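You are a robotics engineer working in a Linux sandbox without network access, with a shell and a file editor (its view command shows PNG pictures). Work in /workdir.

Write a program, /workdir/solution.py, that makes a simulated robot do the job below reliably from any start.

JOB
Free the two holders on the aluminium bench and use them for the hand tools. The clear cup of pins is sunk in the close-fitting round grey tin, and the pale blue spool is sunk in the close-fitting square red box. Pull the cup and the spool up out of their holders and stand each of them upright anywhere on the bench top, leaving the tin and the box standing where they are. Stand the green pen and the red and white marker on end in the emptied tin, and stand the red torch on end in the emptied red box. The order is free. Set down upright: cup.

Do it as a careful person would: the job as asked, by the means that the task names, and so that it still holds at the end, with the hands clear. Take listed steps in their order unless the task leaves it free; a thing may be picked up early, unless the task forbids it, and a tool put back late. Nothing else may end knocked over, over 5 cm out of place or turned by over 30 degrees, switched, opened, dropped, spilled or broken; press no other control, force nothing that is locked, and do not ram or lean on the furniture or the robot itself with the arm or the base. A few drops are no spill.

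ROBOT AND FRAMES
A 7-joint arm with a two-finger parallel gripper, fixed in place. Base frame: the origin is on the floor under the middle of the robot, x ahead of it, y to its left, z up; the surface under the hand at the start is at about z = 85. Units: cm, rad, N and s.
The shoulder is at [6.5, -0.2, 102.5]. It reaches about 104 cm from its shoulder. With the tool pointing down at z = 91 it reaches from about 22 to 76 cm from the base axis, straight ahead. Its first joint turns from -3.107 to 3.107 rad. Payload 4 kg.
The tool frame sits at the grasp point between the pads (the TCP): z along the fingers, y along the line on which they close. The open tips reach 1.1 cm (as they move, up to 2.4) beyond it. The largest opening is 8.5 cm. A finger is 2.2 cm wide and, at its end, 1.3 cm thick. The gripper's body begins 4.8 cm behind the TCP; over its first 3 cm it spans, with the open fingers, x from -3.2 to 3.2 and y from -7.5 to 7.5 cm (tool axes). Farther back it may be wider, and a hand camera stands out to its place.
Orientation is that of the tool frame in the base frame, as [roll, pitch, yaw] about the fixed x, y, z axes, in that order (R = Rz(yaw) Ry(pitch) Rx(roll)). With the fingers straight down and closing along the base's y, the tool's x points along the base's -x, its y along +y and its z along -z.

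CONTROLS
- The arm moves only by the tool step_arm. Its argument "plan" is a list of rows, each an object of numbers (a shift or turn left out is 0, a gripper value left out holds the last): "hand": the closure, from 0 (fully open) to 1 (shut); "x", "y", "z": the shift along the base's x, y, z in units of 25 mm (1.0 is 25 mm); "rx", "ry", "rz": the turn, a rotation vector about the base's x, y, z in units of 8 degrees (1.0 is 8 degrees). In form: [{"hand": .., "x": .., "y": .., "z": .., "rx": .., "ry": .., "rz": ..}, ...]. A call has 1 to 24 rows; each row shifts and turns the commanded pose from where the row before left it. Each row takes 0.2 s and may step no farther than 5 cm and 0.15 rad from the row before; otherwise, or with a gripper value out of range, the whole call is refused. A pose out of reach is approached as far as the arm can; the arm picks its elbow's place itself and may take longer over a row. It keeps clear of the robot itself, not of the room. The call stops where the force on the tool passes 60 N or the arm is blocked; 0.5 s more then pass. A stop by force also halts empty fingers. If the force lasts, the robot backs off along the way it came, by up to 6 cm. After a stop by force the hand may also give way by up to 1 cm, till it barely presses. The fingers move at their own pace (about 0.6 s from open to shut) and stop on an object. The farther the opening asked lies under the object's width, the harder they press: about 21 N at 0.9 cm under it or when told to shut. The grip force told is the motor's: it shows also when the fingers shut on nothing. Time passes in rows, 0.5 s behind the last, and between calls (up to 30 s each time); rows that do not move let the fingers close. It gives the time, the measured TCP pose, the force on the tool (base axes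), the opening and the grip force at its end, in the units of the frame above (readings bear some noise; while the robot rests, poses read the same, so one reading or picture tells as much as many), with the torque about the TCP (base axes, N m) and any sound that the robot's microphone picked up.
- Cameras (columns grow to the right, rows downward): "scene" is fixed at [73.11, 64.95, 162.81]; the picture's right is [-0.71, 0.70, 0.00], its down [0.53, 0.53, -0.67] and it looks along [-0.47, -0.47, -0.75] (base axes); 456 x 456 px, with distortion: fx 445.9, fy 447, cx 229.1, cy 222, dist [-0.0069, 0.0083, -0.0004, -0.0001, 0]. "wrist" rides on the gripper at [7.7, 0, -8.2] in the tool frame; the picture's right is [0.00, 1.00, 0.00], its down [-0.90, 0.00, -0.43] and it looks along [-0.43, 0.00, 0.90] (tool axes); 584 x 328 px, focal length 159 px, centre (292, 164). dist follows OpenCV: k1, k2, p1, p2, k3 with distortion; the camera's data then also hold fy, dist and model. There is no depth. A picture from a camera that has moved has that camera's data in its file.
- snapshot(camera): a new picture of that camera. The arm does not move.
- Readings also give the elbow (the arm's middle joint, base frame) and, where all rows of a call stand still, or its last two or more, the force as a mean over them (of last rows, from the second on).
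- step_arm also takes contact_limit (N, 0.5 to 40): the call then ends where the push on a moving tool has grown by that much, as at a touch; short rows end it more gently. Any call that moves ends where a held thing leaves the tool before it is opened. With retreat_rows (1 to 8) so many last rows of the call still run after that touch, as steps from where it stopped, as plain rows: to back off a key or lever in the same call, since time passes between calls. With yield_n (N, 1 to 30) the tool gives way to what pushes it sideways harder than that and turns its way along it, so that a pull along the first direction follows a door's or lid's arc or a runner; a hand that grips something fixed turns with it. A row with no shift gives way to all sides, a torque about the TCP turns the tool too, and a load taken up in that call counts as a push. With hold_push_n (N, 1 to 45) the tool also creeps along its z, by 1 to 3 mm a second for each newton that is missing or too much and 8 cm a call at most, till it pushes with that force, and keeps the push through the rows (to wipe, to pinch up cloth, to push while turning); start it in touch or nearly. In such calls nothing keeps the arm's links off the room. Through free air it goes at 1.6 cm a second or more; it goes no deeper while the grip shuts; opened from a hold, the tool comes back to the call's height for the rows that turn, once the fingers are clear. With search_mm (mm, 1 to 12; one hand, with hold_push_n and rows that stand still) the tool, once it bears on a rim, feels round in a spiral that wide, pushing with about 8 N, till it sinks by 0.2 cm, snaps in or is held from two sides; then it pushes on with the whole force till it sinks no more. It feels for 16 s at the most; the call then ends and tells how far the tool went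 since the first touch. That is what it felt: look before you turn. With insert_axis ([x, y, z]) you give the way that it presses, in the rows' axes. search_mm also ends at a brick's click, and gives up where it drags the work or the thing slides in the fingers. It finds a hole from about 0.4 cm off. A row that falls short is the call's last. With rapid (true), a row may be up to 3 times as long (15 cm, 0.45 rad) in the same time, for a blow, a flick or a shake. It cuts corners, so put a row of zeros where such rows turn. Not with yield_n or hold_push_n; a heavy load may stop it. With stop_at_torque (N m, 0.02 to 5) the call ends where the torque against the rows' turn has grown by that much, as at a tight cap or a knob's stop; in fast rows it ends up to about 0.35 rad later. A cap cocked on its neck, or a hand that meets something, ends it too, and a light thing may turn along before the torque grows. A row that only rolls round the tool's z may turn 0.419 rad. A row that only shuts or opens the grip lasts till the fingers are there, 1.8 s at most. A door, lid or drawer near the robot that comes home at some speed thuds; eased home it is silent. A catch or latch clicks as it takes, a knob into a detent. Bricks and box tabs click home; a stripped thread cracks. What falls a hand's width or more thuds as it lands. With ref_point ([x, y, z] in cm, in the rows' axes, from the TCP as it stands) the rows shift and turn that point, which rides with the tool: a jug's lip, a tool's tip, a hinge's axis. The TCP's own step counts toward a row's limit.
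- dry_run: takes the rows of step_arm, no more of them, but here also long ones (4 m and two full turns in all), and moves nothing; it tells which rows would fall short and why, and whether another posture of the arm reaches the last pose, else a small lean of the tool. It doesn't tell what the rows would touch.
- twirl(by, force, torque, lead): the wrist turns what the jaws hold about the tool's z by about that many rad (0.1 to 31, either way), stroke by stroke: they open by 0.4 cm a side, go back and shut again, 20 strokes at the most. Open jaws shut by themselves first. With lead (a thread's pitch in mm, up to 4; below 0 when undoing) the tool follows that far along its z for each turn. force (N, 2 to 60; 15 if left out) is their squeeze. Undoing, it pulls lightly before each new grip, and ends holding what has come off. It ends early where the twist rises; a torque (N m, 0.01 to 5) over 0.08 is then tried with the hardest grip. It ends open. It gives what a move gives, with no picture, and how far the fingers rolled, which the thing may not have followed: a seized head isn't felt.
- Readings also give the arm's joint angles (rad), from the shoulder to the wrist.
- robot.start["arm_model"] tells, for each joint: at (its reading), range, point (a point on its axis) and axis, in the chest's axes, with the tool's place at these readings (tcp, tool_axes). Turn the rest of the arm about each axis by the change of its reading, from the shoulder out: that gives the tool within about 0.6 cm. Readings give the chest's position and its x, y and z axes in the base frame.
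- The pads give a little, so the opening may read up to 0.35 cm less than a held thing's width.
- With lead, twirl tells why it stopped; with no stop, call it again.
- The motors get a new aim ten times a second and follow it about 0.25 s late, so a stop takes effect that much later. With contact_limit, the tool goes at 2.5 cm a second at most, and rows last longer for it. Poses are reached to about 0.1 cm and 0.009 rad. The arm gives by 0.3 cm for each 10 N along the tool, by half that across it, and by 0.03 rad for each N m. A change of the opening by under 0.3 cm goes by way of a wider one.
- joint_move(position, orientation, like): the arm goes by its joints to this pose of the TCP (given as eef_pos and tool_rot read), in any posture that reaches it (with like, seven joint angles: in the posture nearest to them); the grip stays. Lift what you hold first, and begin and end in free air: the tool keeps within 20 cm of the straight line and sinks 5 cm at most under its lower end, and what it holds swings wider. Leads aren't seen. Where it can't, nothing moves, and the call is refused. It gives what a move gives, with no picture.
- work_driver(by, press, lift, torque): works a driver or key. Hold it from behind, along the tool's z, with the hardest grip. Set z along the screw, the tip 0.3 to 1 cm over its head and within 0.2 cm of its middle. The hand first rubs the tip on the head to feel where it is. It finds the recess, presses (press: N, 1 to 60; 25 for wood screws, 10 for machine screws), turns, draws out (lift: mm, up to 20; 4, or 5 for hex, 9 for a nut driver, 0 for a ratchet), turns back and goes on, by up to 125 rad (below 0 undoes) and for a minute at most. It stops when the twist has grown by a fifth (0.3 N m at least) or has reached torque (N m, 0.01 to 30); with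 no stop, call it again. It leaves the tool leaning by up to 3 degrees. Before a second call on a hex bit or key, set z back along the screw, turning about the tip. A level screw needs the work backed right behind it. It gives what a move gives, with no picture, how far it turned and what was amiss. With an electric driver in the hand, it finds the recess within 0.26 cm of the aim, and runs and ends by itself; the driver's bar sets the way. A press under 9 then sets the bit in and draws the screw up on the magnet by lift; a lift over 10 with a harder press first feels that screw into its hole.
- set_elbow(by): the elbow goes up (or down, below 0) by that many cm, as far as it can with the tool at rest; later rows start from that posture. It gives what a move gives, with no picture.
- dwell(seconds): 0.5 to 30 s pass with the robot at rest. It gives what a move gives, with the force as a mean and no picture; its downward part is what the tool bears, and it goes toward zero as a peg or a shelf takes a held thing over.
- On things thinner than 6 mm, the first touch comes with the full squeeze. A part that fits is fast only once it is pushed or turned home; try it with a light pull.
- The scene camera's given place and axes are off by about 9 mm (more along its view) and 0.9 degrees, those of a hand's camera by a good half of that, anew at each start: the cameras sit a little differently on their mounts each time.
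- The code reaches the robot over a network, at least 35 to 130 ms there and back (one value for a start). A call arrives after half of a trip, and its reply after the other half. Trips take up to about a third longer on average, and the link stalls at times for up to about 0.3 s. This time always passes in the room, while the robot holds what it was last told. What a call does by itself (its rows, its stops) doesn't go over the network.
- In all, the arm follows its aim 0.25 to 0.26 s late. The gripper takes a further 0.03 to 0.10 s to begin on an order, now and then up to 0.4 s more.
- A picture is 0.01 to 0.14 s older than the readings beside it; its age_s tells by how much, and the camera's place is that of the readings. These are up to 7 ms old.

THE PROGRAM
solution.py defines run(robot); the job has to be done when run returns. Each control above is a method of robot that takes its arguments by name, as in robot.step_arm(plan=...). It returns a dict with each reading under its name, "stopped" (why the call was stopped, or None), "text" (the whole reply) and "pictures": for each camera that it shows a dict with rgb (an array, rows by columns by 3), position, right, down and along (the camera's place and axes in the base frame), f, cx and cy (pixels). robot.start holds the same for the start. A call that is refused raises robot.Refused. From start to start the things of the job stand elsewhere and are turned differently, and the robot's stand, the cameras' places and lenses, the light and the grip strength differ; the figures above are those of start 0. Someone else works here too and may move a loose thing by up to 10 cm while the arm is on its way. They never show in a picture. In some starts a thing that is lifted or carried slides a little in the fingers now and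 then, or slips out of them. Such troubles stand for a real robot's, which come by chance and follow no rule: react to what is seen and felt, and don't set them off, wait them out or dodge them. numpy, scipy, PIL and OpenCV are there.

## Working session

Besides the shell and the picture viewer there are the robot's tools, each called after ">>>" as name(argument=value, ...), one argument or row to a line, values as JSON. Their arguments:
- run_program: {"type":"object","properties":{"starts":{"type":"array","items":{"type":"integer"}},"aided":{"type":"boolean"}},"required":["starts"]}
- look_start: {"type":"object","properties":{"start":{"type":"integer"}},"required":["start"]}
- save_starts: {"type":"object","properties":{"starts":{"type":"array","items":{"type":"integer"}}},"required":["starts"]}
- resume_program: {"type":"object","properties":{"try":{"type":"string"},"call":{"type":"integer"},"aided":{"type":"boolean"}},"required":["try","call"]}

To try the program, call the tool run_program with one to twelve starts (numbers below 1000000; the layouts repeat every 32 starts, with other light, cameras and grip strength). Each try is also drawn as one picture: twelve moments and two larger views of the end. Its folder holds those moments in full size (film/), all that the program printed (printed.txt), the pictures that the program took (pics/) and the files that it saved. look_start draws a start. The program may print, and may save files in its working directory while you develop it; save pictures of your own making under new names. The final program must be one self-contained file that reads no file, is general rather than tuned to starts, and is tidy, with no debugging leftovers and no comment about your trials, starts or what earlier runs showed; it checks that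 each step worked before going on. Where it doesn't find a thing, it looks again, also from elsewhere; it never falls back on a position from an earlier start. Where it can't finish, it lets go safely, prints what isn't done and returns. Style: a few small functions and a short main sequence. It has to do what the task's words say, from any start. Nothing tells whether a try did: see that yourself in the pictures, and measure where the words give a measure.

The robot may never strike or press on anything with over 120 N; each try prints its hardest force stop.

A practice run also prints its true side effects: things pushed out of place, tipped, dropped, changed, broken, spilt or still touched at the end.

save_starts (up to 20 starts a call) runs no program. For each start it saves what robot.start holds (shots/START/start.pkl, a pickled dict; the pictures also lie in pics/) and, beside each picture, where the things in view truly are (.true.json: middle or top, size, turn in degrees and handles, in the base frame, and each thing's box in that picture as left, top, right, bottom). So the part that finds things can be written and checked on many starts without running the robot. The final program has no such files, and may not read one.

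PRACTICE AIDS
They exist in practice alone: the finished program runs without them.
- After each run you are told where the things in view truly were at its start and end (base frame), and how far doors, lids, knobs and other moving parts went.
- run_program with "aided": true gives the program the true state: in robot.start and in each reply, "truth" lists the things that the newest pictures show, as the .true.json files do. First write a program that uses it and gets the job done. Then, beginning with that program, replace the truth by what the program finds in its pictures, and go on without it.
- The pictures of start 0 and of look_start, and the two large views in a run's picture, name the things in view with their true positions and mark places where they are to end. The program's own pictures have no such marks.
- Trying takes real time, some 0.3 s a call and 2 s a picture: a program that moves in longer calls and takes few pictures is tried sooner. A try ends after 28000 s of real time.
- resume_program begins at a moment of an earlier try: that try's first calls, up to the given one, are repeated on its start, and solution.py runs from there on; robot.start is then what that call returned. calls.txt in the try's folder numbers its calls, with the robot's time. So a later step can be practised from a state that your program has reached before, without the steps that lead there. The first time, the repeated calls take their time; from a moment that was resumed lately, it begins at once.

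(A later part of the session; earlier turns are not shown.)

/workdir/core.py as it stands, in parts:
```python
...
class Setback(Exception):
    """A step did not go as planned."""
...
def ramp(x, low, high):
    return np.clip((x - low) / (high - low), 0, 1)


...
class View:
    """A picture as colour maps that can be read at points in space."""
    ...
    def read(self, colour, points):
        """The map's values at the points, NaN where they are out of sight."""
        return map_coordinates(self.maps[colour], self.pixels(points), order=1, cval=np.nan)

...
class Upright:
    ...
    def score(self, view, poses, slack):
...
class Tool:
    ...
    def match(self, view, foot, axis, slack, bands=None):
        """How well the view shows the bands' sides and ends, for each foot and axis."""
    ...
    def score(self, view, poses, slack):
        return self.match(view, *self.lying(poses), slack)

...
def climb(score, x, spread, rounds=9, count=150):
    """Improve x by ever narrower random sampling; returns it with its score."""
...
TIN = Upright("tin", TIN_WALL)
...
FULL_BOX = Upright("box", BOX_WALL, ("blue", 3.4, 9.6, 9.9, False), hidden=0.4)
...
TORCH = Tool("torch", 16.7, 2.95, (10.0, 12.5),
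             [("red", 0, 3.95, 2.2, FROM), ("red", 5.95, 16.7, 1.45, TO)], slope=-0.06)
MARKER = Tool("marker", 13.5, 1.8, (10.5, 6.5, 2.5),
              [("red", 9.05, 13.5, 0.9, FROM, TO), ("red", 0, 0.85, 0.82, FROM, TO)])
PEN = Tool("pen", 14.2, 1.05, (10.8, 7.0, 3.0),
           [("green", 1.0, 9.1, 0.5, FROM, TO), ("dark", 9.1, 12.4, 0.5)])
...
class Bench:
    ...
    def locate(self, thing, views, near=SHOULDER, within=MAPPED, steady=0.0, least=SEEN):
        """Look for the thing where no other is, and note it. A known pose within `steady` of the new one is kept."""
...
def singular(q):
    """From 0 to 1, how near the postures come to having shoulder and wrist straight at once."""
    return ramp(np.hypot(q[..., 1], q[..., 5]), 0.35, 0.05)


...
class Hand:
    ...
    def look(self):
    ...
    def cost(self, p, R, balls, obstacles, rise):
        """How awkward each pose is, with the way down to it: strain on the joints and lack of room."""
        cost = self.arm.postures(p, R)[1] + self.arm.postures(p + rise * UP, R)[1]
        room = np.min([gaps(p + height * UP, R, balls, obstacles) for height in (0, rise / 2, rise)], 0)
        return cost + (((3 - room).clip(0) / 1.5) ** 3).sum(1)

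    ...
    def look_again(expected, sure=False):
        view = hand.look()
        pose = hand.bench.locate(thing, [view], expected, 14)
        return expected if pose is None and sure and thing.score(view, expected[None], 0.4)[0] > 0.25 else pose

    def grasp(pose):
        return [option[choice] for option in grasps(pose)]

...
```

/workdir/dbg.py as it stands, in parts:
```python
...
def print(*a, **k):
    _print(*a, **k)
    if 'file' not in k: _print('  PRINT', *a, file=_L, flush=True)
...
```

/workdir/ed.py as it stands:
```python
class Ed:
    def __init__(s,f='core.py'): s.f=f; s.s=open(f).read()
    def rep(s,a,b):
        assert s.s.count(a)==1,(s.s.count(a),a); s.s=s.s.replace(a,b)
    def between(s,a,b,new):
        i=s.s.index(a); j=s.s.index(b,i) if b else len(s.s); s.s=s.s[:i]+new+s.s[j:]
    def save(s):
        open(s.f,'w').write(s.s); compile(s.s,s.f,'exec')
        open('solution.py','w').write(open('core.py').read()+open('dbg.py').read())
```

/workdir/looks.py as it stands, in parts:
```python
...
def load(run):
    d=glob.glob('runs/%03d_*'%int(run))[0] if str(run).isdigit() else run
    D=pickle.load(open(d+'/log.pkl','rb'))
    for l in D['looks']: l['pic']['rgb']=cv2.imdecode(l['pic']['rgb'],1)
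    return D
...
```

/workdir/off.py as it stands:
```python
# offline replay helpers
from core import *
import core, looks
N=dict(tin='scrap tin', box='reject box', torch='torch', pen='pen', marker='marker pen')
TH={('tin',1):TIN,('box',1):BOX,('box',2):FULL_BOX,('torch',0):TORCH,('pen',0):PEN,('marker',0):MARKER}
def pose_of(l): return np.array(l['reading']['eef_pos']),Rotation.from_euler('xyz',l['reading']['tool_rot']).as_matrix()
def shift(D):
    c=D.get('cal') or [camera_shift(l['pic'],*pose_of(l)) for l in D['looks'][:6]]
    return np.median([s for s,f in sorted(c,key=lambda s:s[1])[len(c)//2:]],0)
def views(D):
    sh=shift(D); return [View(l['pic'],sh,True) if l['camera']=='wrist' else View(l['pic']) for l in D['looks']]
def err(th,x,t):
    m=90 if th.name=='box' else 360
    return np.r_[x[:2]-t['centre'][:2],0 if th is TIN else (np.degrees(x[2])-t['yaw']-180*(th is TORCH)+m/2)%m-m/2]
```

View /workdir/pics/z.png

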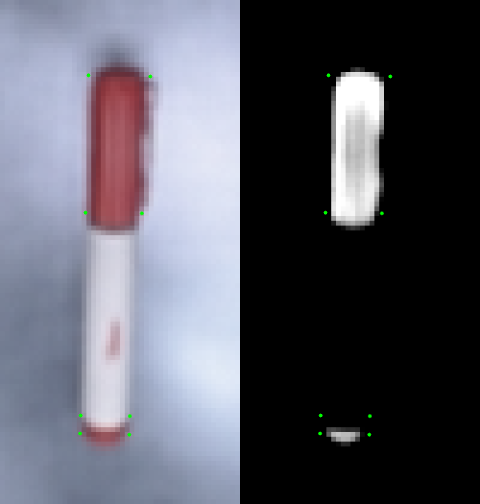

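```bash
cd /workdir && grep -h -B1 -A1 "REFUSED" runs/02[1345]*/log.txt | grep -v "^--" | cut -c1-135 | sed 's/it found no way there; nothing moved//' | grep -v "FIND\|STAND\|HELD\|CAL" | tail -60
```

```text
     grip 0.00 t1 [37.1, -6.1, 116.9] w 8.52 F [0.0, -0.0, -0.0] q [-2.2, -0.5, -1.3, 1.4, -0.5, 1.8, -2.3]  
  REFUSED joint_move  [-1.4, -0.2, -0.8, 1.4, -0.3, 1.7, -1.5]
     step 9 t4 [37.3, -5.0, 124.7] w 8.52 F [1.0, 0.0, -0.0] q [-1.6, -0.3, -0.9, 1.3, -0.4, 1.7, -1.4]  
     join 0 t274 [17.7, 28.8, 115.0] w 8.5 F [-0.0, -0.0, 1.0] q [1.2, -0.2, 0.0, 1.7, -0.0, 1.4, 0.0]  LIKE 0.01
  REFUSED joint_move  [1.5, 0.2, -0.0, 1.3, -0.0, 1.4, 0.0]
     step 5 t277 [10.1, 47.9, 115.0] w 8.5 F [0.0, 1.0, -0.0] q [1.3, 0.2, -0.2, 1.3, 0.0, 1.4, -0.0]  
     join 0 t172 [13.5, 41.8, 98.8] w 8.46 F [0.0, -0.0, 0.0] q [1.2, 0.3, -0.1, 1.7, -0.1, 1.1, 1.8]  LIKE 0.08
  REFUSED joint_move  [1.7, 0.2, 0.0, 1.8, 0.1, 1.0, 2.6]
     step 10 t175 [3.5, 41.1, 99.6] w 8.46 F [0.0, 0.0, 0.0] q [1.4, 0.2, -0.4, 1.8, 0.2, 1.0, 2.5]  
     join 0 t158 [38.2, 32.7, 102.4] w 0.91 F [-0.0, -0.0, -0.0] q [0.6, 0.0, -0.1, 2.1, -0.5, 0.4, -1.0]  LIKE 0.23
  REFUSED joint_move  [1.0, 0.0, 0.3, 2.2, -0.6, 0.0, -0.3]
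     step 6 t160 [44.7, 34.4, 108.2] w 0.91 F [-1.0, 1.0, -1.0] q [0.6, 0.0, -0.2, 2.1, -0.2, 0.0, -0.7]  
  REFUSED joint_move  [1.2, 0.0, 0.4, 2.2, -0.6, -0.3, 0.4]
     step 6 t162 [43.0, 38.9, 109.0] w 0.91 F [12.0, 16.0, 2.0] q [0.4, 0.1, -0.4, 2.1, -0.4, 0.0, -0.5] stopped in row 1: the force on
     grip 0.00 t259 [34.0, 66.8, 98.7] w 8.45 F [1.0, 0.0, 1.0] q [1.1, 0.8, -0.0, 0.8, -0.1, 1.2, 0.4]  
  REFUSED joint_move  [1.5, 0.2, -0.0, 1.3, -0.0, 1.4, 0.0]
     step 8 t261 [9.8, 47.9, 114.9] w 8.45 F [-0.0, -0.0, 0.0] q [1.4, 0.2, -0.2, 1.3, 0.0, 1.4, -0.0]  
     join 0 t202 [49.7, 30.3, 108.4] w 2.92 F [-0.0, -0.0, -3.0] q [0.3, 0.2, -0.1, 2.4, 0.4, -0.8, 1.0]  LIKE 0.01
  REFUSED joint_move  [0.1, 0.6, -0.1, 2.5, 0.6, -1.7, 0.1]
     step 9 t204 [51.8, 26.6, 112.6] w 2.92 F [0.0, 0.0, -2.0] q [-0.0, 0.6, -0.3, 2.5, 0.6, -1.6, 0.2]  
     join 0 t565 [17.7, 28.8, 115.0] w 8.53 F [-1.0, 1.0, 0.0] q [1.1, -0.2, -0.0, 1.7, -0.0, 1.4, 0.0]  LIKE 0.03
  REFUSED joint_move  [1.5, 0.2, -0.0, 1.3, -0.0, 1.4, 0.0]
     step 5 t567 [9.9, 48.1, 115.0] w 8.53 F [0.0, 1.0, -1.0] q [1.3, 0.2, -0.2, 1.3, 0.1, 1.4, -0.0]  
     join 0 t120 [17.7, 28.9, 115.0] w 8.5 F [-0.0, 0.0, 1.0] q [1.1, -0.2, -0.0, 1.7, -0.0, 1.4, 0.0]  LIKE 0.04
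  REFUSED joint_move  [1.5, 0.2, -0.0, 1.3, -0.0, 1.4, 0.0]
     step 5 t123 [9.9, 47.9, 114.9] w 8.5 F [-0.0, -0.0, -0.0] q [1.3, 0.2, -0.3, 1.3, 0.1, 1.4, -0.1]  
     join 0 t205 [20.6, 40.2, 97.7] w 8.48 F [0.0, -0.0, 0.0] q [1.1, 0.3, -0.1, 1.7, -0.1, 1.1, 2.3]  LIKE 0.07
  REFUSED joint_move  [1.7, 0.1, 0.0, 2.0, 0.3, 0.8, 2.5]
     step 8 t207 [4.1, 41.4, 99.8] w 8.48 F [-1.0, -0.0, -0.0] q [1.4, 0.1, -0.4, 2.0, 0.3, 0.8, 2.4]  
  ARCH 0.45 [0.0, 0.0, 0.1, 0.1, 0.1, 0.2, 0.2, 0.2, 0.2, 0.2, 0.2, 0.5, 0.5, 0.5, 0.5, 0.4, 0.2, 0.2, 0.1, 0.1, 0.2, 0.2, 0.1, 0.1, 0.
  REFUSED joint_move  [1.5, -0.2, -0.4, 2.1, 0.6, 0.6, 2.1]
     step 5 t223 [3.3, 41.0, 100.5] w 0.91 F [-1.0, -0.0, 0.0] q [1.4, 0.0, -0.4, 2.1, 0.5, 0.6, 2.1]  
     step 2 t229 [3.5, 41.0, 107.1] w 0.91 F [0.0, 0.0, 0.0] q [0.3, 0.3, -1.8, 2.0, 0.8, 1.0, 1.9]  
  REFUSED joint_move  [0.3, 0.1, -1.8, 2.0, 0.8, 1.0, 1.9]
     step 1 t230 [3.2, 41.0, 107.4] w 0.91 F [-1.0, -0.0, 0.0] q [0.3, 0.2, -1.8, 2.0, 0.8, 1.0, 1.9]  
  REFUSED joint_move  [1.0, 0.1, -0.9, 2.0, 0.6, 0.8, 2.1]
     step 2 t232 [2.5, 40.4, 102.7] w 0.91 F [-1.0, -0.0, 0.0] q [0.7, 0.2, -1.4, 2.0, 0.8, 0.9, 1.9]  
     join 0 t236 [3.0, 41.4, 101.8] w 0.91 F [0.0, -0.0, -0.0] q [1.6, 0.0, -0.2, 2.1, 0.4, 0.6, 2.3]  LIKE 0.25
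  REFUSED joint_move  [1.8, 0.2, 0.0, 2.1, 0.3, 0.6, 2.3]
     step 2 t237 [3.2, 40.8, 95.9] w 0.91 F [-0.0, -1.0, 1.0] q [1.6, 0.2, -0.3, 2.1, 0.4, 0.7, 2.2]  
  ARCH 0.45 [0.0, 0.0, 0.1, 0.1, 0.1, 0.2, 0.2, 0.2, 0.2, 0.2, 0.4, 0.5, 0.5, 0.5, 0.4, 0.2, 0.2, 0.2, 0.1, 0.1, 0.2, 0.2, 0.1, 0.1, 0.
  REFUSED joint_move  [1.5, -0.2, -0.4, 2.1, 0.5, 0.6, 2.1]
     step 5 t316 [3.0, 41.5, 102.0] w 0.8 F [0.0, 0.0, 0.0] q [0.6, 0.1, -1.3, 2.1, 0.7, 0.7, 2.0]  
     join 0 t278 [9.9, 47.8, 115.0] w 8.53 F [-0.0, -1.0, -0.0] q [1.5, 0.2, -0.0, 1.3, 0.0, 1.4, 0.0]  LIKE 0.03
  REFUSED joint_move  [1.2, -0.2, -0.0, 1.7, -0.0, 1.4, 0.0]
     step 5 t281 [17.7, 28.8, 115.1] w 8.53 F [-0.0, 0.0, -1.0] q [1.0, -0.2, -0.1, 1.7, -0.0, 1.4, 0.1]  
```

View /workdir/runs/025_start79/film.png

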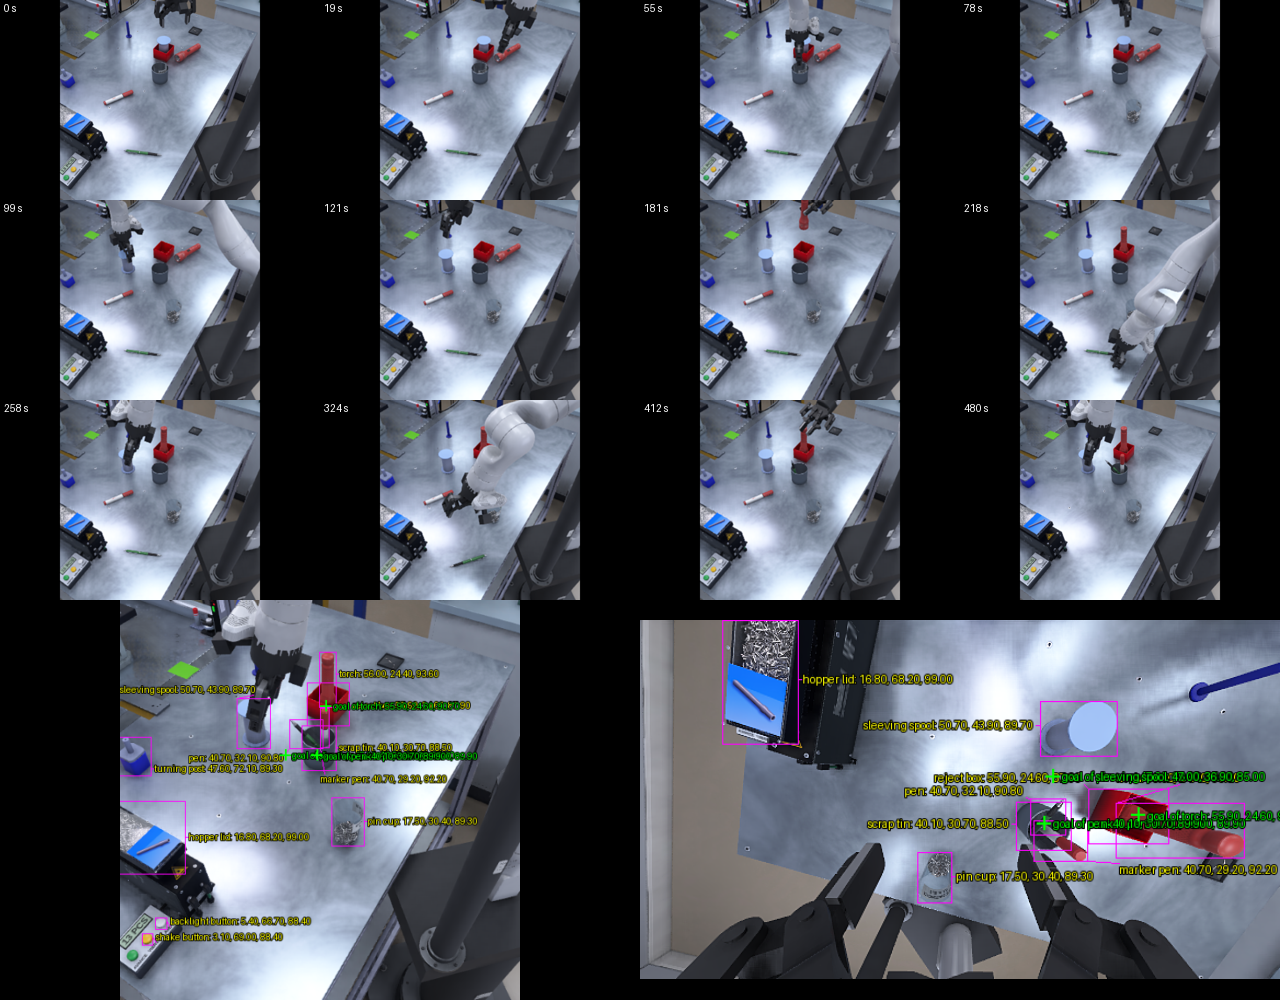

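```bash
cd /workdir && for s in 70 75 78; do echo == $s; grep -n "did not close\|fingers met" -B11 runs/025_start$s/log.txt | grep -v "join 0" | cut -c1-128; n=$(grep -n "did not close\|fingers met" runs/025_start$s/log.txt | cut -d: -f1); tail -n +$n runs/025_start$s/log.txt | grep "FIND \(pen\|marker\)" | head -4; done
```

```text
== 70
112-     grip 0.00 t206 [17.6, 38.1, 99.8] w 8.52 F [0.0, -0.0, 0.0] q [1.3, 0.6, -0.0, 1.2, 0.1, 1.8, 0.1]  
113-  FIND pen look 21 n 1 [17.1, 32.8, 1.5] fit 0.60  
114-     grip 0.58 t208 [17.6, 38.1, 99.8] w 3.56 F [0.0, 0.0, 1.0] q [1.3, 0.6, -0.0, 1.2, 0.1, 1.8, 0.1]  
115-     step 2 t212 [17.5, 37.7, 92.1] w 3.56 F [1.0, 0.0, -0.0] q [1.3, 0.7, -0.0, 1.4, 0.1, 1.6, 0.1]  
116-  FIND pen look 22 n 1 [17.2, 32.8, 1.5] fit 0.54  
117-     step 1 t213 [17.5, 37.8, 90.8] w 3.56 F [-0.0, 0.0, 0.0] q [1.3, 0.7, -0.0, 1.4, 0.1, 1.5, 0.1]  
118-     step 11 t216 [17.8, 37.9, 87.8] w 3.56 F [0.0, 1.0, 0.0] q [1.3, 0.8, -0.0, 1.4, 0.1, 1.5, 0.1]  
119-     grip 1.00 t218 [17.8, 37.9, 87.8] w 0.0 F [0.0, -0.0, 0.0] q [1.3, 0.8, -0.0, 1.4, 0.1, 1.5, 0.1]  
120-     grip 0.71 t219 [17.8, 37.9, 87.8] w 2.49 F [-0.0, -0.0, 0.0] q [1.3, 0.8, -0.0, 1.4, 0.1, 1.5, 0.1]  
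121:  PRINT pen: the fingers did not close on it
  FIND pen look 27 n 5 [19.7, 27.9, 1.5] fit 0.76  
  FIND marker look 27 n 5 [35.7, 61.0, 2.9] fit 0.96  
  FIND pen look 28 n 1 [19.7, 27.6, 1.5] fit 0.65  
  FIND pen look 29 n 1 [19.8, 27.6, 1.5] fit 0.67  
== 75
258-     grip 0.00 t499 [39.9, 54.4, 99.8] w 8.5 F [1.0, -1.0, -0.0] q [0.8, 0.8, -0.0, 0.9, -0.5, 1.5, 1.7]  
259-  FIND marker look 53 n 1 [36.5, 57.5, 5.5] fit 0.80  
260-     grip 0.50 t501 [39.9, 54.4, 99.8] w 4.27 F [-1.0, -0.0, -0.0] q [0.8, 0.8, -0.0, 0.8, -0.5, 1.5, 1.7]  
261-     step 2 t504 [40.1, 54.2, 92.3] w 4.27 F [-1.0, 1.0, 1.0] q [0.7, 0.9, -0.1, 1.0, -0.5, 1.3, 1.8]  
262-  FIND marker look 54 n 1 [36.5, 57.4, 5.5] fit 0.84  
263-     step 1 t506 [40.0, 54.2, 90.8] w 4.27 F [1.0, 1.0, -0.0] q [0.8, 0.9, -0.0, 1.0, -0.5, 1.3, 1.8]  
264-     step 11 t509 [40.1, 54.3, 87.8] w 4.27 F [-0.0, 0.0, 0.0] q [0.7, 1.0, -0.0, 1.0, -0.5, 1.3, 1.8]  
265-     grip 1.00 t510 [40.1, 54.2, 87.8] w 0.0 F [0.0, -0.0, 0.0] q [0.7, 1.0, -0.0, 1.0, -0.5, 1.2, 1.8]  
266-     grip 0.71 t511 [40.1, 54.2, 87.8] w 2.48 F [-0.0, -1.0, -0.0] q [0.7, 1.0, -0.0, 1.0, -0.5, 1.2, 1.8]  
267:  PRINT marker: the fingers did not close on it
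  FIND pen look 59 n 5 [47.0, 25.7, 5.5] fit 0.56  NONE
  FIND marker look 59 n 5 [32.4, 66.7, 5.6] fit 0.80  
  FIND marker look 60 n 1 [32.9, 66.2, 5.6] fit 0.76  
  FIND marker look 61 n 1 [33.0, 66.3, 5.6] fit 0.65  
== 78
215-  FIND marker look 42 n 5 [27.3, 30.0, 1.9] fit 0.61  
219-     grip 0.00 t406 [25.8, 34.6, 99.8] w 8.48 F [1.0, 0.0, 0.0] q [1.3, 0.6, -0.0, 1.4, 0.3, 1.6, 0.5]  
220-  FIND marker look 43 n 1 [27.2, 30.4, 1.9] fit 0.63  
221-     grip 0.50 t408 [25.8, 34.6, 99.8] w 4.26 F [-1.0, 1.0, -0.0] q [1.3, 0.6, -0.0, 1.4, 0.3, 1.6, 0.5]  
222-     step 2 t412 [25.6, 35.0, 92.7] w 4.26 F [0.0, 0.0, 0.0] q [1.3, 0.6, -0.0, 1.5, 0.3, 1.5, 0.5]  
223-  FIND marker look 44 n 1 [27.1, 30.4, 1.9] fit 0.57  
224-     step 1 t414 [25.5, 35.1, 90.6] w 4.26 F [-0.0, -0.0, 1.0] q [1.3, 0.7, -0.0, 1.5, 0.3, 1.4, 0.5]  
225-     step 10 t416 [25.5, 34.8, 88.5] w 4.26 F [-1.0, -1.0, -1.0] q [1.3, 0.7, -0.0, 1.5, 0.3, 1.4, 0.5] stopped in row 9: th
226:  PRINT marker: the fingers met something
  FIND pen look 49 n 5 [36.7, 33.4, 1.8] fit 0.52  NONE
  FIND marker look 49 n 5 [30.7, 36.5, 1.8] fit 0.73  
  FIND marker look 50 n 1 [30.6, 36.7, 1.8] fit 0.57  
  FIND marker look 51 n 1 [30.5, 36.8, 1.8] fit 0.48  
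```

```bash
cd /workdir && cat > weak.py <<'E'
from off import *
import glob,re
M=dict(tin=TIN,box=FULL_BOX,torch=TORCH,pen=PEN,marker=MARKER)
for d in sorted(glob.glob('runs/02[1345]_start*')):
    L=open(d+'/log.txt').read().split('\n'); last={}; V=None; seen=0
    for i,l in enumerate(L):
        m=re.match(r'  FIND (\w+) look (\d+) n (\d) (\[.*?\]) fit ([-\d.]+)',l)
        if not m or m[1] not in M: continue
        x=np.array(eval(m[4]))
        if 'NONE' in l and m[3]=='1' and m[1] in last and 'seen in its place' not in L[i+1] and seen<2:
            seen+=1
            if V is None: D=looks.load(d); sh=shift(D); V={}
            k=int(m[2]); v=View(D['looks'][k]['pic'],sh,True); th=M[m[1]]; e=last[m[1]]
            near,fit=climb(lambda t: th.score(v,t,0.3),e,np.array([0.3,0.3,0.05]))
            nxt=[re.search(r'\[.*?\]',q).group() for q in L[i+1:] if q.startswith('  FIND '+m[1]) and 'NONE' not in q][:1]
            print(d[5:],m[1],k,'z%.0f'%D['looks'][k]['reading']['eef_pos'][2],'best',m[5],'exp',e,'near',near.round(1),'%.2f'%fit,'next',nxt,'|',L[i+1][2:30])
        elif 'NONE' not in l: last[m[1]]=x
E
python weak.py
```

```text
021_start43 tin 7 z105 best 0.34 exp [40.2 30.6 -0. ] near [40.1 30.6 -0.1] 0.34 next ['[39.7, 31.3, -0.0]'] | FIND cup look 7 n 1 [22.9, 4
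021_start45 tin 7 z105 best 0.35 exp [51.7 26.1  0. ] near [51.7 25.7  0. ] 0.37 next ['[51.5, 26.1, -0.0]'] | FIND cup look 7 n 1 [56.8, 7
021_start49 tin 7 z104 best 0.08 exp [41.8 34.5  0.1] near [40.7 33.9  0.1] 0.10 next ['[41.9, 34.5, -0.1]'] | FIND cup look 7 n 1 [18.9, 3
021_start51 box 10 z107 best 0.00 exp [57.6 29.4  0.8] near [58.8 29.   0.8] 0.19 next ['[53.9, 43.3, 0.8]'] | FIND spool look 10 n 1 [53.6
023_start41 marker 39 z92 best 0.39 exp [39.3 51.3  2.9] near [38.9 52.   3. ] 0.27 next ['[49.1, 50.0, 2.8]'] |    step 2 t422 [34.5, 52.6, 
023_start41 marker 40 z100 best 0.39 exp [39.3 51.3  2.9] near [39.5 52.1  2.9] 0.28 next ['[49.1, 50.0, 2.8]'] | PRINT marker: the marker was
023_start53 pen 22 z92 best 0.43 exp [29.4 31.9  0.5] near [29.5 32.1  0.6] 0.59 next ['[29.0, 32.5, 0.7]'] |    step 1 t232 [33.7, 34.4, 
023_start53 pen 30 z92 best 0.40 exp [29.  32.7  0.6] near [28.9 32.8  0.6] 0.48 next ['[31.4, 33.6, 0.7]'] |    step 1 t293 [33.0, 35.7, 
024_start61 pen 26 z92 best 0.36 exp [26.  28.5  0.7] near [25.7 28.3  0.7] 0.40 next [] |    step 1 t281 [29.9, 31.7, 
025_start71 marker 21 z100 best 0.43 exp [47.9 56.1  3.2] near [47.9 55.1  3.2] 0.68 next ['[47.9, 56.0, 3.2]'] | PRINT marker: the marker was
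025_start71 marker 27 z100 best 0.40 exp [47.9 56.   3.2] near [47.9 55.1  3.2] 0.69 next ['[47.9, 56.1, 3.2]'] | PRINT marker: the marker was
```

```bash
cd /workdir && python - <<'E'
from ed import Ed
e=Ed()
e.between('    def look_again(expected, sure=False):','    def grasp(pose):','''    def look_again(expected):
        """Where the thing is now; a fainter fit will do close to where it was expected."""
        view = hand.look()
        pose = hand.bench.locate(thing, [view], expected, 14)
        if pose is not None:
            return pose
        pose, fit = climb(lambda tries: thing.score(view, tries, 0.3), expected, np.array([0.3, 0.3, 0.05]))
        return pose if fit > 0.33 else None

''')
e.rep("look_again(pose, sure=True)","look_again(pose)")
e.rep("""        choice = cost.argmin()
        if cost[choice] > 45:
            raise Setback(f"there is no way to get at the {thing.name}")
""","""        choice = (cost + 1.5 * np.bincount(hand.tried[thing], minlength=len(cost))).argmin()
        if cost[choice] > 45:
            raise Setback(f"there is no way to get at the {thing.name}")
        hand.tried[thing].append(choice)
""")
e.rep("from collections import Counter, namedtuple","from collections import Counter, defaultdict, namedtuple")
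e.rep("        self.relaid = Counter()","        self.tried = defaultdict(list)  # the grasps tried on each thing\n        self.relaid = Counter()")
e.rep("""        strain += ramp(abs(q[:, 5]), 0.35, 0) ** 2 + 20 * singular(q) ** 2
""","""        strain += ramp(abs(q[:, 5]), 0.35, 0) ** 2 + 20 * singular(q) ** 2
        strain += 2 * ramp(q[:, 0], 1.3, 1.6) * ramp(q[:, 1], 0.7, 0.3)  # the upper arm nears the stand's post
""")
e.save()
E
python -c "
import numpy as np; print(np.bincount([],minlength=3), np.__version__)"; awk 'length>120' core.py
```

```text
[0 0 0] 2.3.5
```

>>> run_program(
  starts=[71,79,82,83,84,85,86,87,88,89,90,91],
)

```text
start 71: the program ran to its end; ended at 342 s after 171 calls; force stops 0; side effects: none; picture: runs/026_start71/film.png
truly, at the start (base frame, cm): pin cup middle [42.4, 35.4, 89.7], turned -45.0 degrees; aluminium bench top top [50.6, 40.4, 85.0], turned -45.0 degrees; sleeving spool middle [58.0, 29.7, 90.1], turned -45.0 degrees; marker pen middle [47.9, 55.5, 85.9], turned -177.0 degrees; scrap tin middle [42.4, 35.4, 88.5], turned -45.0 degrees; pen middle [29.3, 44.4, 85.5], turned -97.0 degrees; torch middle [31.0, 14.9, 87.2], turned 13.0 degrees; reject box middle [58.0, 29.7, 87.9], turned -45.0 degrees; hopper lid middle [20.4, 71.7, 99.0], turned to -0.0 degrees (shut 0.0, open 112.0)
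truly, at the end (base frame, cm): pin cup middle [39.2, 47.5, 89.3], turned -34.0 degrees; aluminium bench top top [50.6, 40.4, 85.0], turned -45.0 degrees; sleeving spool middle [52.0, 7.4, 89.7], turned -65.0 degrees; marker pen middle [43.2, 34.3, 92.1], turned 122.0 degrees; scrap tin middle [42.2, 35.8, 88.5], turned -44.0 degrees; pen middle [41.0, 38.5, 92.4], turned 116.0 degrees; torch middle [58.2, 29.4, 93.6], turned 113.0 degrees; reject box middle [58.0, 29.7, 87.9], turned -45.0 degrees; hopper lid middle [20.4, 71.7, 99.0], turned to -0.0 degrees (shut 0.0, open 112.0); backlight button middle [9.0, 70.2, 88.4], slid to -0.0 (shut 0.0, open 0.4); shake button middle [6.6, 72.5, 88.4], slid to -0.0 (shut 0.0, open 0.4); feed button middle [4.3, 74.9, 88.4], slid to -0.0 (shut 0.0, open 0.4)
truly, parts that move: hopper lid turns from 0 (shut) to 112 (open) degrees: -0 at the start, -0 to -0 on the way, -0 at the end; backlight button slides from 0 (shut) to 4 (open) mm: -0 at the start, -0 to -0 on the way, -0 at the end; shake button slides from 0 (shut) to 4 (open) mm: -0 at the start, -0 to -0 on the way, -0 at the end; feed button slides from 0 (shut) to 4 (open) mm: -0 at the start, -0 to -0 on the way, -0 at the end
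marker: its top end is hard to get at, so it is laid down and taken anew
Done.

start 79: the program ran to its end; ended at 406 s after 187 calls; force stops 0; side effects: none; picture: runs/026_start79/film.png
truly, at the start (base frame, cm): pin cup middle [40.4, 30.4, 89.7], turned -45.0 degrees; aluminium bench top top [47.0, 36.9, 85.0], turned -45.0 degrees; sleeving spool middle [55.9, 24.7, 90.1], turned -45.0 degrees; marker pen middle [32.9, 50.6, 85.9], turned -74.0 degrees; scrap tin middle [40.4, 30.4, 88.5], turned -45.0 degrees; pen middle [4.9, 45.3, 85.5], turned -112.0 degrees; torch middle [53.8, 12.1, 87.2], turned 119.0 degrees; reject box middle [55.9, 24.7, 87.9], turned -45.0 degrees
truly, at the end (base frame, cm): pin cup middle [17.5, 30.5, 89.3], turned -16.0 degrees; aluminium bench top top [47.0, 36.9, 85.0], turned -45.0 degrees; sleeving spool middle [50.0, 47.0, 89.7], turned -25.0 degrees; marker pen middle [39.2, 30.9, 92.1], turned -96.0 degrees; scrap tin middle [40.7, 30.2, 88.5], turned -45.0 degrees; pen middle [43.2, 28.6, 92.4], turned -31.0 degrees; torch middle [56.0, 24.5, 93.6], turned 114.0 degrees; reject box middle [55.9, 24.7, 87.9], turned -45.0 degrees; pressed parts dish middle [72.5, 1.8, 85.4], turned -45.0 degrees
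truly, parts that move: hopper lid turns from 0 (shut) to 112 (open) degrees: -0 at the start, -0 to -0 on the way, -0 at the end; backlight button slides from 0 (shut) to 4 (open) mm: -0 at the start, -0 to -0 on the way, -0 at the end; shake button slides from 0 (shut) to 4 (open) mm: -0 at the start, -0 to -0 on the way, -0 at the end; feed button slides from 0 (shut) to 4 (open) mm: -0 at the start, -0 to -0 on the way, -0 at the end
spool: the box was not seen in its place
marker: the fingers did not close on it
Done.

start 82: the program ran to its end; ended at 374 s after 179 calls; force stops 0; side effects: none; picture: runs/026_start82/film.png
truly, at the start (base frame, cm): pin cup middle [49.5, 35.4, 89.7], turned -45.0 degrees; aluminium bench top top [47.0, 44.0, 85.0], turned -45.0 degrees; sleeving spool middle [65.0, 29.7, 90.1], turned -45.0 degrees; marker pen middle [32.4, 71.1, 85.9], turned 68.0 degrees; scrap tin middle [49.5, 35.4, 88.5], turned -45.0 degrees; pen middle [28.6, 33.4, 85.5], turned -79.0 degrees; torch middle [43.8, 14.2, 87.2], turned 130.0 degrees; reject box middle [65.0, 29.7, 87.9], turned -45.0 degrees
truly, at the end (base frame, cm): pin cup middle [37.5, 47.3, 89.3], turned -27.0 degrees; aluminium bench top top [47.0, 44.0, 85.0], turned -45.0 degrees; sleeving spool middle [56.4, 20.8, 89.7], turned -50.0 degrees; marker pen middle [49.9, 34.2, 92.1], turned 109.0 degrees; scrap tin middle [49.3, 35.6, 88.5], turned -45.0 degrees; pen middle [48.0, 38.3, 92.4], turned 121.0 degrees; torch middle [64.8, 29.8, 93.6], turned -36.0 degrees; reject box middle [65.0, 29.7, 87.9], turned -45.0 degrees; hopper lid middle [16.8, 75.2, 99.0], turned to -0.0 degrees (shut 0.0, open 112.0)
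truly, parts that move: hopper lid turns from 0 (shut) to 112 (open) degrees: -0 at the start, -0 to -0 on the way, -0 at the end; feed button slides from 0 (shut) to 4 (open) mm: -0 at the start, -0 to -0 on the way, -0 at the end; start enable button slides from 0 (shut) to 4 (open) mm: -0 at the start, -0 to -0 on the way, -0 at the end; fault reset button slides from 0 (shut) to 4 (open) mm: -0 at the start, -0 to -0 on the way, -0 at the end; backlight button slides from 0 (shut) to 4 (open) mm: -0 at the start, -0 to -0 on the way, -0 at the end; shake button slides from 0 (shut) to 4 (open) mm: -0 at the start, -0 to -0 on the way, -0 at the end
marker: its top end is hard to get at, so it is laid down and taken anew
Done.

start 83: the program ran to its end; ended at 395 s after 188 calls; force stops 0; side effects: none; picture: runs/026_start83/film.png
truly, at the start (base frame, cm): pin cup middle [42.0, 34.9, 89.7], turned -45.0 degrees; aluminium bench top top [40.0, 44.0, 85.0], turned -45.0 degrees; sleeving spool middle [57.6, 29.3, 90.1], turned -45.0 degrees; marker pen middle [29.8, 45.9, 85.9], turned -76.0 degrees; scrap tin middle [42.0, 34.9, 88.5], turned -45.0 degrees; pen middle [11.6, 31.4, 85.5], turned -43.0 degrees; torch middle [52.0, 4.2, 87.2], turned 86.0 degrees; reject box middle [57.6, 29.3, 87.9], turned -45.0 degrees; pressed parts dish middle [65.4, 8.8, 85.4], turned -45.0 degrees
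truly, at the end (base frame, cm): pin cup middle [45.4, 22.7, 89.3], turned -62.0 degrees; aluminium bench top top [40.0, 44.0, 85.0], turned -45.0 degrees; sleeving spool middle [53.0, 45.6, 89.7], turned -30.0 degrees; marker pen middle [41.1, 35.2, 92.1], turned -29.0 degrees; scrap tin middle [42.4, 34.7, 88.5], turned -44.0 degrees; pen middle [44.7, 32.8, 92.4], turned -28.0 degrees; torch middle [57.6, 28.8, 93.6], turned 115.0 degrees; reject box middle [57.6, 29.3, 87.9], turned -45.0 degrees; pressed parts dish middle [65.4, 8.8, 85.4], turned -45.0 degrees
truly, parts that move: hopper lid turns from 0 (shut) to 112 (open) degrees: -0 at the start, -0 to -0 on the way, -0 at the end
torch: it slipped out of the fingers
marker: it was not seen standing in the tin
Done.

start 84: the program ran to its end; ended at 280 s after 144 calls; force stops 0; side effects: none; picture: runs/026_start84/film.png
truly, at the start (base frame, cm): pin cup middle [37.4, 33.3, 89.7], turned -45.0 degrees; aluminium bench top top [47.0, 36.9, 85.0], turned -45.0 degrees; sleeving spool middle [53.0, 27.7, 90.1], turned -45.0 degrees; marker pen middle [45.1, 47.0, 85.9], turned 84.0 degrees; scrap tin middle [37.4, 33.3, 88.5], turned -45.0 degrees; pen middle [16.3, 46.2, 85.5], turned -69.0 degrees; torch middle [41.6, 2.6, 87.2], turned -115.0 degrees; reject box middle [53.0, 27.7, 87.9], turned -45.0 degrees
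truly, at the end (base frame, cm): pin cup middle [34.1, 21.3, 89.3], turned -55.0 degrees; aluminium bench top top [47.0, 36.9, 85.0], turned -45.0 degrees; sleeving spool middle [56.1, 39.7, 89.7], turned -38.0 degrees; marker pen middle [37.9, 32.2, 92.1], turned 124.0 degrees; scrap tin middle [37.1, 33.8, 88.5], turned -45.0 degrees; pen middle [35.7, 36.4, 92.4], turned 119.0 degrees; torch middle [53.0, 27.4, 93.6], turned 114.0 degrees; reject box middle [53.0, 27.7, 87.9], turned -45.0 degrees; hopper lid middle [16.8, 68.2, 99.0], turned to -0.0 degrees (shut 0.0, open 112.0); backlight button middle [5.4, 66.7, 88.4], slid to -0.0 (shut 0.0, open 0.4); shake button middle [3.1, 69.0, 88.4], slid to -0.0 (shut 0.0, open 0.4); feed button middle [0.8, 71.3, 88.4], slid to -0.0 (shut 0.0, open 0.4)
truly, parts that move: hopper lid turns from 0 (shut) to 112 (open) degrees: -0 at the start, -0 to -0 on the way, -0 at the end; backlight button slides from 0 (shut) to 4 (open) mm: -0 at the start, -0 to -0 on the way, -0 at the end; shake button slides from 0 (shut) to 4 (open) mm: -0 at the start, -0 to -0 on the way, -0 at the end; feed button slides from 0 (shut) to 4 (open) mm: -0 at the start, -0 to -0 on the way, -0 at the end
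Done.

start 85: the program ran to its end; ended at 277 s after 141 calls; force stops 0; side effects: none; picture: runs/026_start85/film.png
truly, at the start (base frame, cm): pin cup middle [53.1, 31.9, 89.7], turned -45.0 degrees; aluminium bench top top [50.5, 40.5, 85.0], turned -45.0 degrees; sleeving spool middle [68.6, 26.3, 90.1], turned -45.0 degrees; marker pen middle [28.0, 41.6, 85.9], turned 68.0 degrees; scrap tin middle [53.1, 31.9, 88.5], turned -45.0 degrees; pen middle [29.2, 31.9, 85.5], turned 31.0 degrees; torch middle [45.6, 7.7, 87.2], turned -94.0 degrees; reject box middle [68.6, 26.3, 87.9], turned -45.0 degrees; hopper lid middle [20.3, 71.7, 99.0], turned to -0.0 degrees (shut 0.0, open 112.0); backlight button middle [8.9, 70.2, 88.4], slid to -0.0 (shut 0.0, open 0.4); shake button middle [6.6, 72.6, 88.4], slid to -0.0 (shut 0.0, open 0.4); feed button middle [4.3, 74.9, 88.4], slid to -0.0 (shut 0.0, open 0.4)
truly, at the end (base frame, cm): pin cup middle [59.1, 9.8, 89.3], turned -68.0 degrees; aluminium bench top top [50.5, 40.5, 85.0], turned -45.0 degrees; sleeving spool middle [64.8, 40.3, 89.7], turned -33.0 degrees; marker pen middle [53.7, 30.6, 92.1], turned 111.0 degrees; scrap tin middle [53.0, 32.4, 88.5], turned -46.0 degrees; pen middle [52.1, 35.3, 92.4], turned 120.0 degrees; torch middle [68.3, 26.0, 93.6], turned 38.0 degrees; reject box middle [68.7, 26.3, 87.9], turned -45.0 degrees; hopper lid middle [20.3, 71.7, 99.0], turned to -0.0 degrees (shut 0.0, open 112.0); backlight button middle [8.9, 70.2, 88.4], slid to -0.0 (shut 0.0, open 0.4); shake button middle [6.6, 72.6, 88.4], slid to -0.0 (shut 0.0, open 0.4); feed button middle [4.3, 74.9, 88.4], slid to -0.0 (shut 0.0, open 0.4)
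truly, parts that move: hopper lid turns from 0 (shut) to 112 (open) degrees: -0 at the start, -0 to -0 on the way, -0 at the end; backlight button slides from 0 (shut) to 4 (open) mm: -0 at the start, -0 to -0 on the way, -0 at the end; shake button slides from 0 (shut) to 4 (open) mm: -0 at the start, -0 to -0 on the way, -0 at the end; feed button slides from 0 (shut) to 4 (open) mm: -0 at the start, -0 to -0 on the way, -0 at the end
Done.

start 86: the program ran to its end; ended at 277 s after 146 calls; force stops 0; side effects: none; picture: runs/026_start86/film.png
truly, at the start (base frame, cm): pin cup middle [36.4, 41.4, 89.7], turned -45.0 degrees; aluminium bench top top [50.5, 40.5, 85.0], turned -45.0 degrees; sleeving spool middle [52.0, 35.7, 90.1], turned -45.0 degrees; marker pen middle [19.6, 56.9, 85.9], turned -104.0 degrees; scrap tin middle [36.4, 41.4, 88.5], turned -45.0 degrees; pen middle [25.6, 50.1, 85.5], turned -118.0 degrees; torch middle [59.7, 7.1, 87.2], turned -55.0 degrees; reject box middle [52.0, 35.7, 87.9], turned -45.0 degrees
truly, at the end (base frame, cm): pin cup middle [42.4, 19.1, 89.3], turned -71.0 degrees; aluminium bench top top [50.5, 40.5, 85.0], turned -45.0 degrees; sleeving spool middle [52.1, 48.4, 89.7], turned -39.0 degrees; marker pen middle [35.2, 41.6, 92.1], turned -14.0 degrees; scrap tin middle [36.9, 41.0, 88.5], turned -44.0 degrees; pen middle [39.5, 39.6, 92.4], turned -35.0 degrees; torch middle [52.0, 35.7, 93.6], turned -18.0 degrees; reject box middle [52.0, 35.7, 87.9], turned -45.0 degrees; pressed parts dish middle [76.0, 5.3, 85.4], turned -45.0 degrees
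truly, parts that move: hopper lid turns from 0 (shut) to 112 (open) degrees: -0 at the start, -0 to -0 on the way, -0 at the end; backlight button slides from 0 (shut) to 4 (open) mm: -0 at the start, -0 to -0 on the way, -0 at the end; shake button slides from 0 (shut) to 4 (open) mm: -0 at the start, -0 to -0 on the way, -0 at the end; feed button slides from 0 (shut) to 4 (open) mm: -0 at the start, -0 to -0 on the way, -0 at the end
Done.

start 87: the program ran to its end; ended at 692 s after 309 calls; force stops 0; side effects: none; picture: runs/026_start87/film.png
truly, at the start (base frame, cm): pin cup middle [55.5, 48.5, 89.7], turned -45.0 degrees; aluminium bench top top [47.0, 51.1, 85.0], turned -45.0 degrees; sleeving spool middle [71.0, 42.8, 90.1], turned -45.0 degrees; marker pen middle [38.2, 62.2, 85.9], turned -92.0 degrees; scrap tin middle [55.5, 48.5, 88.5], turned -45.0 degrees; pen middle [37.0, 37.8, 85.5], turned 66.0 degrees; torch middle [56.1, 23.2, 87.2], turned -172.0 degrees; reject box middle [71.0, 42.8, 87.9], turned -45.0 degrees
truly, at the end (base frame, cm): pin cup middle [44.5, 54.5, 89.3], turned -35.0 degrees; aluminium bench top top [47.0, 51.1, 85.0], turned -45.0 degrees; sleeving spool middle [71.1, 25.7, 89.7], turned -57.0 degrees; marker pen middle [54.7, 47.5, 92.1], turned 46.0 degrees; scrap tin middle [55.7, 49.0, 88.5], turned -46.0 degrees; pen middle [58.6, 49.8, 92.4], turned 30.0 degrees; torch middle [70.9, 42.7, 93.6], turned 3.0 degrees; reject box middle [71.0, 42.8, 87.9], turned -45.0 degrees; pressed parts dish middle [72.5, 15.9, 85.4], turned -45.0 degrees
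truly, parts that move: hopper lid turns from 0 (shut) to 112 (open) degrees: -0 at the start, -0 to -0 on the way, -0 at the end
torch: it slipped out of the fingers
torch: its top end is hard to get at, so it is laid down and taken anew
marker: its top end is hard to get at, so it is laid down and taken anew
torch: the torch was not found
marker: it slipped out of the fingers
torch: the torch was not found
torch: the torch was not found
Done.

start 88: the program ran to its end; ended at 458 s after 220 calls; force stops 0; side effects: none; picture: runs/026_start88/film.png
truly, at the start (base frame, cm): pin cup middle [37.8, 32.9, 89.7], turned -45.0 degrees; aluminium bench top top [43.5, 40.5, 85.0], turned -45.0 degrees; sleeving spool middle [53.4, 27.2, 90.1], turned -45.0 degrees; marker pen middle [7.7, 42.2, 85.9], turned -121.0 degrees; scrap tin middle [37.8, 32.9, 88.5], turned -45.0 degrees; pen middle [34.9, 54.0, 85.5], turned 159.0 degrees; torch middle [22.6, 19.1, 87.2], turned 32.0 degrees; reject box middle [53.4, 27.2, 87.9], turned -45.0 degrees; hopper lid middle [13.3, 71.7, 99.0], turned to -0.0 degrees (shut 0.0, open 112.0)
truly, at the end (base frame, cm): pin cup middle [21.5, 37.4, 89.3], turned -23.0 degrees; aluminium bench top top [43.5, 40.5, 85.0], turned -45.0 degrees; sleeving spool middle [53.5, 4.2, 89.7], turned -70.0 degrees; marker pen middle [38.3, 32.0, 92.1], turned 125.0 degrees; scrap tin middle [37.5, 33.4, 88.5], turned -46.0 degrees; pen middle [36.2, 36.1, 92.4], turned 126.0 degrees; torch middle [53.3, 27.3, 93.6], turned -36.0 degrees; reject box middle [53.4, 27.2, 87.9], turned -45.0 degrees; hopper lid middle [13.3, 71.7, 99.0], turned to -0.0 degrees (shut 0.0, open 112.0); turning post middle [44.1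, 75.6, 89.3], turned -45.0 degrees
truly, parts that move: hopper lid turns from 0 (shut) to 112 (open) degrees: -0 at the start, -0 to -0 on the way, -0 at the end; backlight button slides from 0 (shut) to 4 (open) mm: -0 at the start, -0 to -0 on the way, -0 at the end; shake button slides from 0 (shut) to 4 (open) mm: -0 at the start, -0 to -0 on the way, -0 at the end; feed button slides from 0 (shut) to 4 (open) mm: -0 at the start, -0 to -0 on the way, -0 at the end
spool: the box was not seen in its place
torch: its top end is hard to get at, so it is laid down and taken anew
marker: the arm fell short
Done.

start 89: the program ran to its end; ended at 263 s after 142 calls; force stops 0; side effects: none; picture: runs/026_start89/film.png
truly, at the start (base frame, cm): pin cup middle [33.3, 26.2, 89.7], turned -45.0 degrees; aluminium bench top top [39.9, 44.0, 85.0], turned -45.0 degrees; sleeving spool middle [48.9, 20.6, 90.1], turned -45.0 degrees; marker pen middle [22.8, 34.5, 85.9], turned 128.0 degrees; scrap tin middle [33.3, 26.2, 88.5], turned -45.0 degrees; pen middle [14.8, 28.9, 85.5], turned 114.0 degrees; torch middle [45.0, -0.1, 87.2], turned -170.0 degrees; reject box middle [48.9, 20.6, 87.9], turned -45.0 degrees
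truly, at the end (base frame, cm): pin cup middle [36.7, 14.2, 89.3], turned -64.0 degrees; aluminium bench top top [39.9, 44.0, 85.0], turned -45.0 degrees; sleeving spool middle [60.8, 32.6, 89.7], turned -40.0 degrees; marker pen middle [33.9, 25.0, 92.1], turned 110.0 degrees; scrap tin middle [33.2, 26.5, 88.5], turned -44.0 degrees; pen middle [31.9, 29.2, 92.4], turned 114.0 degrees; torch middle [49.0, 20.5, 93.6], turned 115.0 degrees; reject box middle [48.9, 20.6, 87.9], turned -45.0 degrees; hopper lid middle [9.7, 75.2, 99.0], turned to -0.0 degrees (shut 0.0, open 112.0); backlight button middle [-1.7, 73.8, 88.4], slid to -0.0 (shut 0.0, open 0.4); shake button middle [-4.0, 76.1, 88.4], slid to -0.0 (shut 0.0, open 0.4); feed button middle [-6.3, 78.4, 88.4], slid to -0.0 (shut 0.0, open 0.4)
truly, parts that move: hopper lid turns from 0 (shut) to 112 (open) degrees: -0 at the start, -0 to -0 on the way, -0 at the end; feed button slides from 0 (shut) to 4 (open) mm: -0 at the start, -0 to -0 on the way, -0 at the end; backlight button slides from 0 (shut) to 4 (open) mm: -0 at the start, -0 to -0 on the way, -0 at the end; shake button slides from 0 (shut) to 4 (open) mm: -0 at the start, -0 to -0 on the way, -0 at the end
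Done.

start 90: the program ran to its end; ended at 323 s after 154 calls; force stops 0; side effects: none; picture: runs/026_start90/film.png
truly, at the start (base frame, cm): pin cup middle [52.2, 31.0, 89.7], turned -45.0 degrees; aluminium bench top top [50.5, 40.5, 85.0], turned -45.0 degrees; sleeving spool middle [67.7, 25.3, 90.1], turned -45.0 degrees; marker pen middle [54.1, 45.1, 85.9], turned -102.0 degrees; scrap tin middle [52.2, 31.0, 88.5], turned -45.0 degrees; pen middle [25.1, 42.6, 85.5], turned -122.0 degrees; torch middle [32.8, 17.4, 87.2], turned -179.0 degrees; reject box middle [67.7, 25.3, 87.9], turned -45.0 degrees
truly, at the end (base frame, cm): pin cup middle [58.3, 8.8, 89.3], turned -70.0 degrees; aluminium bench top top [50.5, 40.5, 85.0], turned -45.0 degrees; sleeving spool middle [67.7, 5.6, 89.7], turned -60.0 degrees; marker pen middle [51.3, 31.5, 92.1], turned -25.0 degrees; scrap tin middle [52.7, 30.7, 88.5], turned -45.0 degrees; pen middle [55.2, 29.1, 92.4], turned -28.0 degrees; torch middle [67.5, 25.3, 93.6], turned 24.0 degrees; reject box middle [67.7, 25.4, 87.9], turned -45.0 degrees; pressed parts dish middle [76.0, 5.3, 85.4], turned -45.0 degrees
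truly, parts that move: hopper lid turns from 0 (shut) to 112 (open) degrees: -0 at the start, -0 to -0 on the way, -0 at the end; backlight button slides from 0 (shut) to 4 (open) mm: -0 at the start, -0 to -0 on the way, -0 at the end; shake button slides from 0 (shut) to 4 (open) mm: -0 at the start, -0 to -0 on the way, -0 at the end; feed button slides from 0 (shut) to 4 (open) mm: -0 at the start, -0 to -0 on the way, -0 at the end
cup: the tin was not seen in its place
Done.

start 91: the program ran to its end; ended at 280 s after 143 calls; force stops 0; side effects: none; picture: runs/026_start91/film.png
truly, at the start (base frame, cm): pin cup middle [48.9, 34.8, 89.7], turned -45.0 degrees; aluminium bench top top [47.0, 44.0, 85.0], turned -45.0 degrees; sleeving spool middle [64.5, 29.1, 90.1], turned -45.0 degrees; marker pen middle [23.5, 59.9, 85.9], turned -87.0 degrees; scrap tin middle [48.9, 34.8, 88.5], turned -45.0 degrees; pen middle [22.4, 26.7, 85.5], turned 89.0 degrees; torch middle [63.4, -0.6, 87.2], turned 78.0 degrees; reject box middle [64.5, 29.1, 87.9], turned -45.0 degrees
truly, at the end (base frame, cm): pin cup middle [40.2, 49.6, 89.3], turned -28.0 degrees; aluminium bench top top [47.0, 44.0, 85.0], turned -45.0 degrees; sleeving spool middle [64.4, 41.6, 89.7], turned -36.0 degrees; marker pen middle [47.5, 34.9, 92.1], turned -26.0 degrees; scrap tin middle [48.8, 34.9, 88.5], turned -45.0 degrees; pen middle [50.4, 35.7, 90.7], turned 45.0 degrees; torch middle [64.4, 29.2, 93.6], turned 39.0 degrees; reject box middle [64.5, 29.1, 87.9], turned -45.0 degrees; pressed parts dish middle [72.5, 8.8, 85.4], turned -45.0 degrees
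truly, parts that move: hopper lid turns from 0 (shut) to 112 (open) degrees: -0 at the start, -0 to -0 on the way, -0 at the end; backlight button slides from 0 (shut) to 4 (open) mm: -0 at the start, -0 to -0 on the way, -0 at the end; shake button slides from 0 (shut) to 4 (open) mm: -0 at the start, -0 to -0 on the way, -0 at the end; feed button slides from 0 (shut) to 4 (open) mm: -0 at the start, -0 to -0 on the way, -0 at the end
Done.
```

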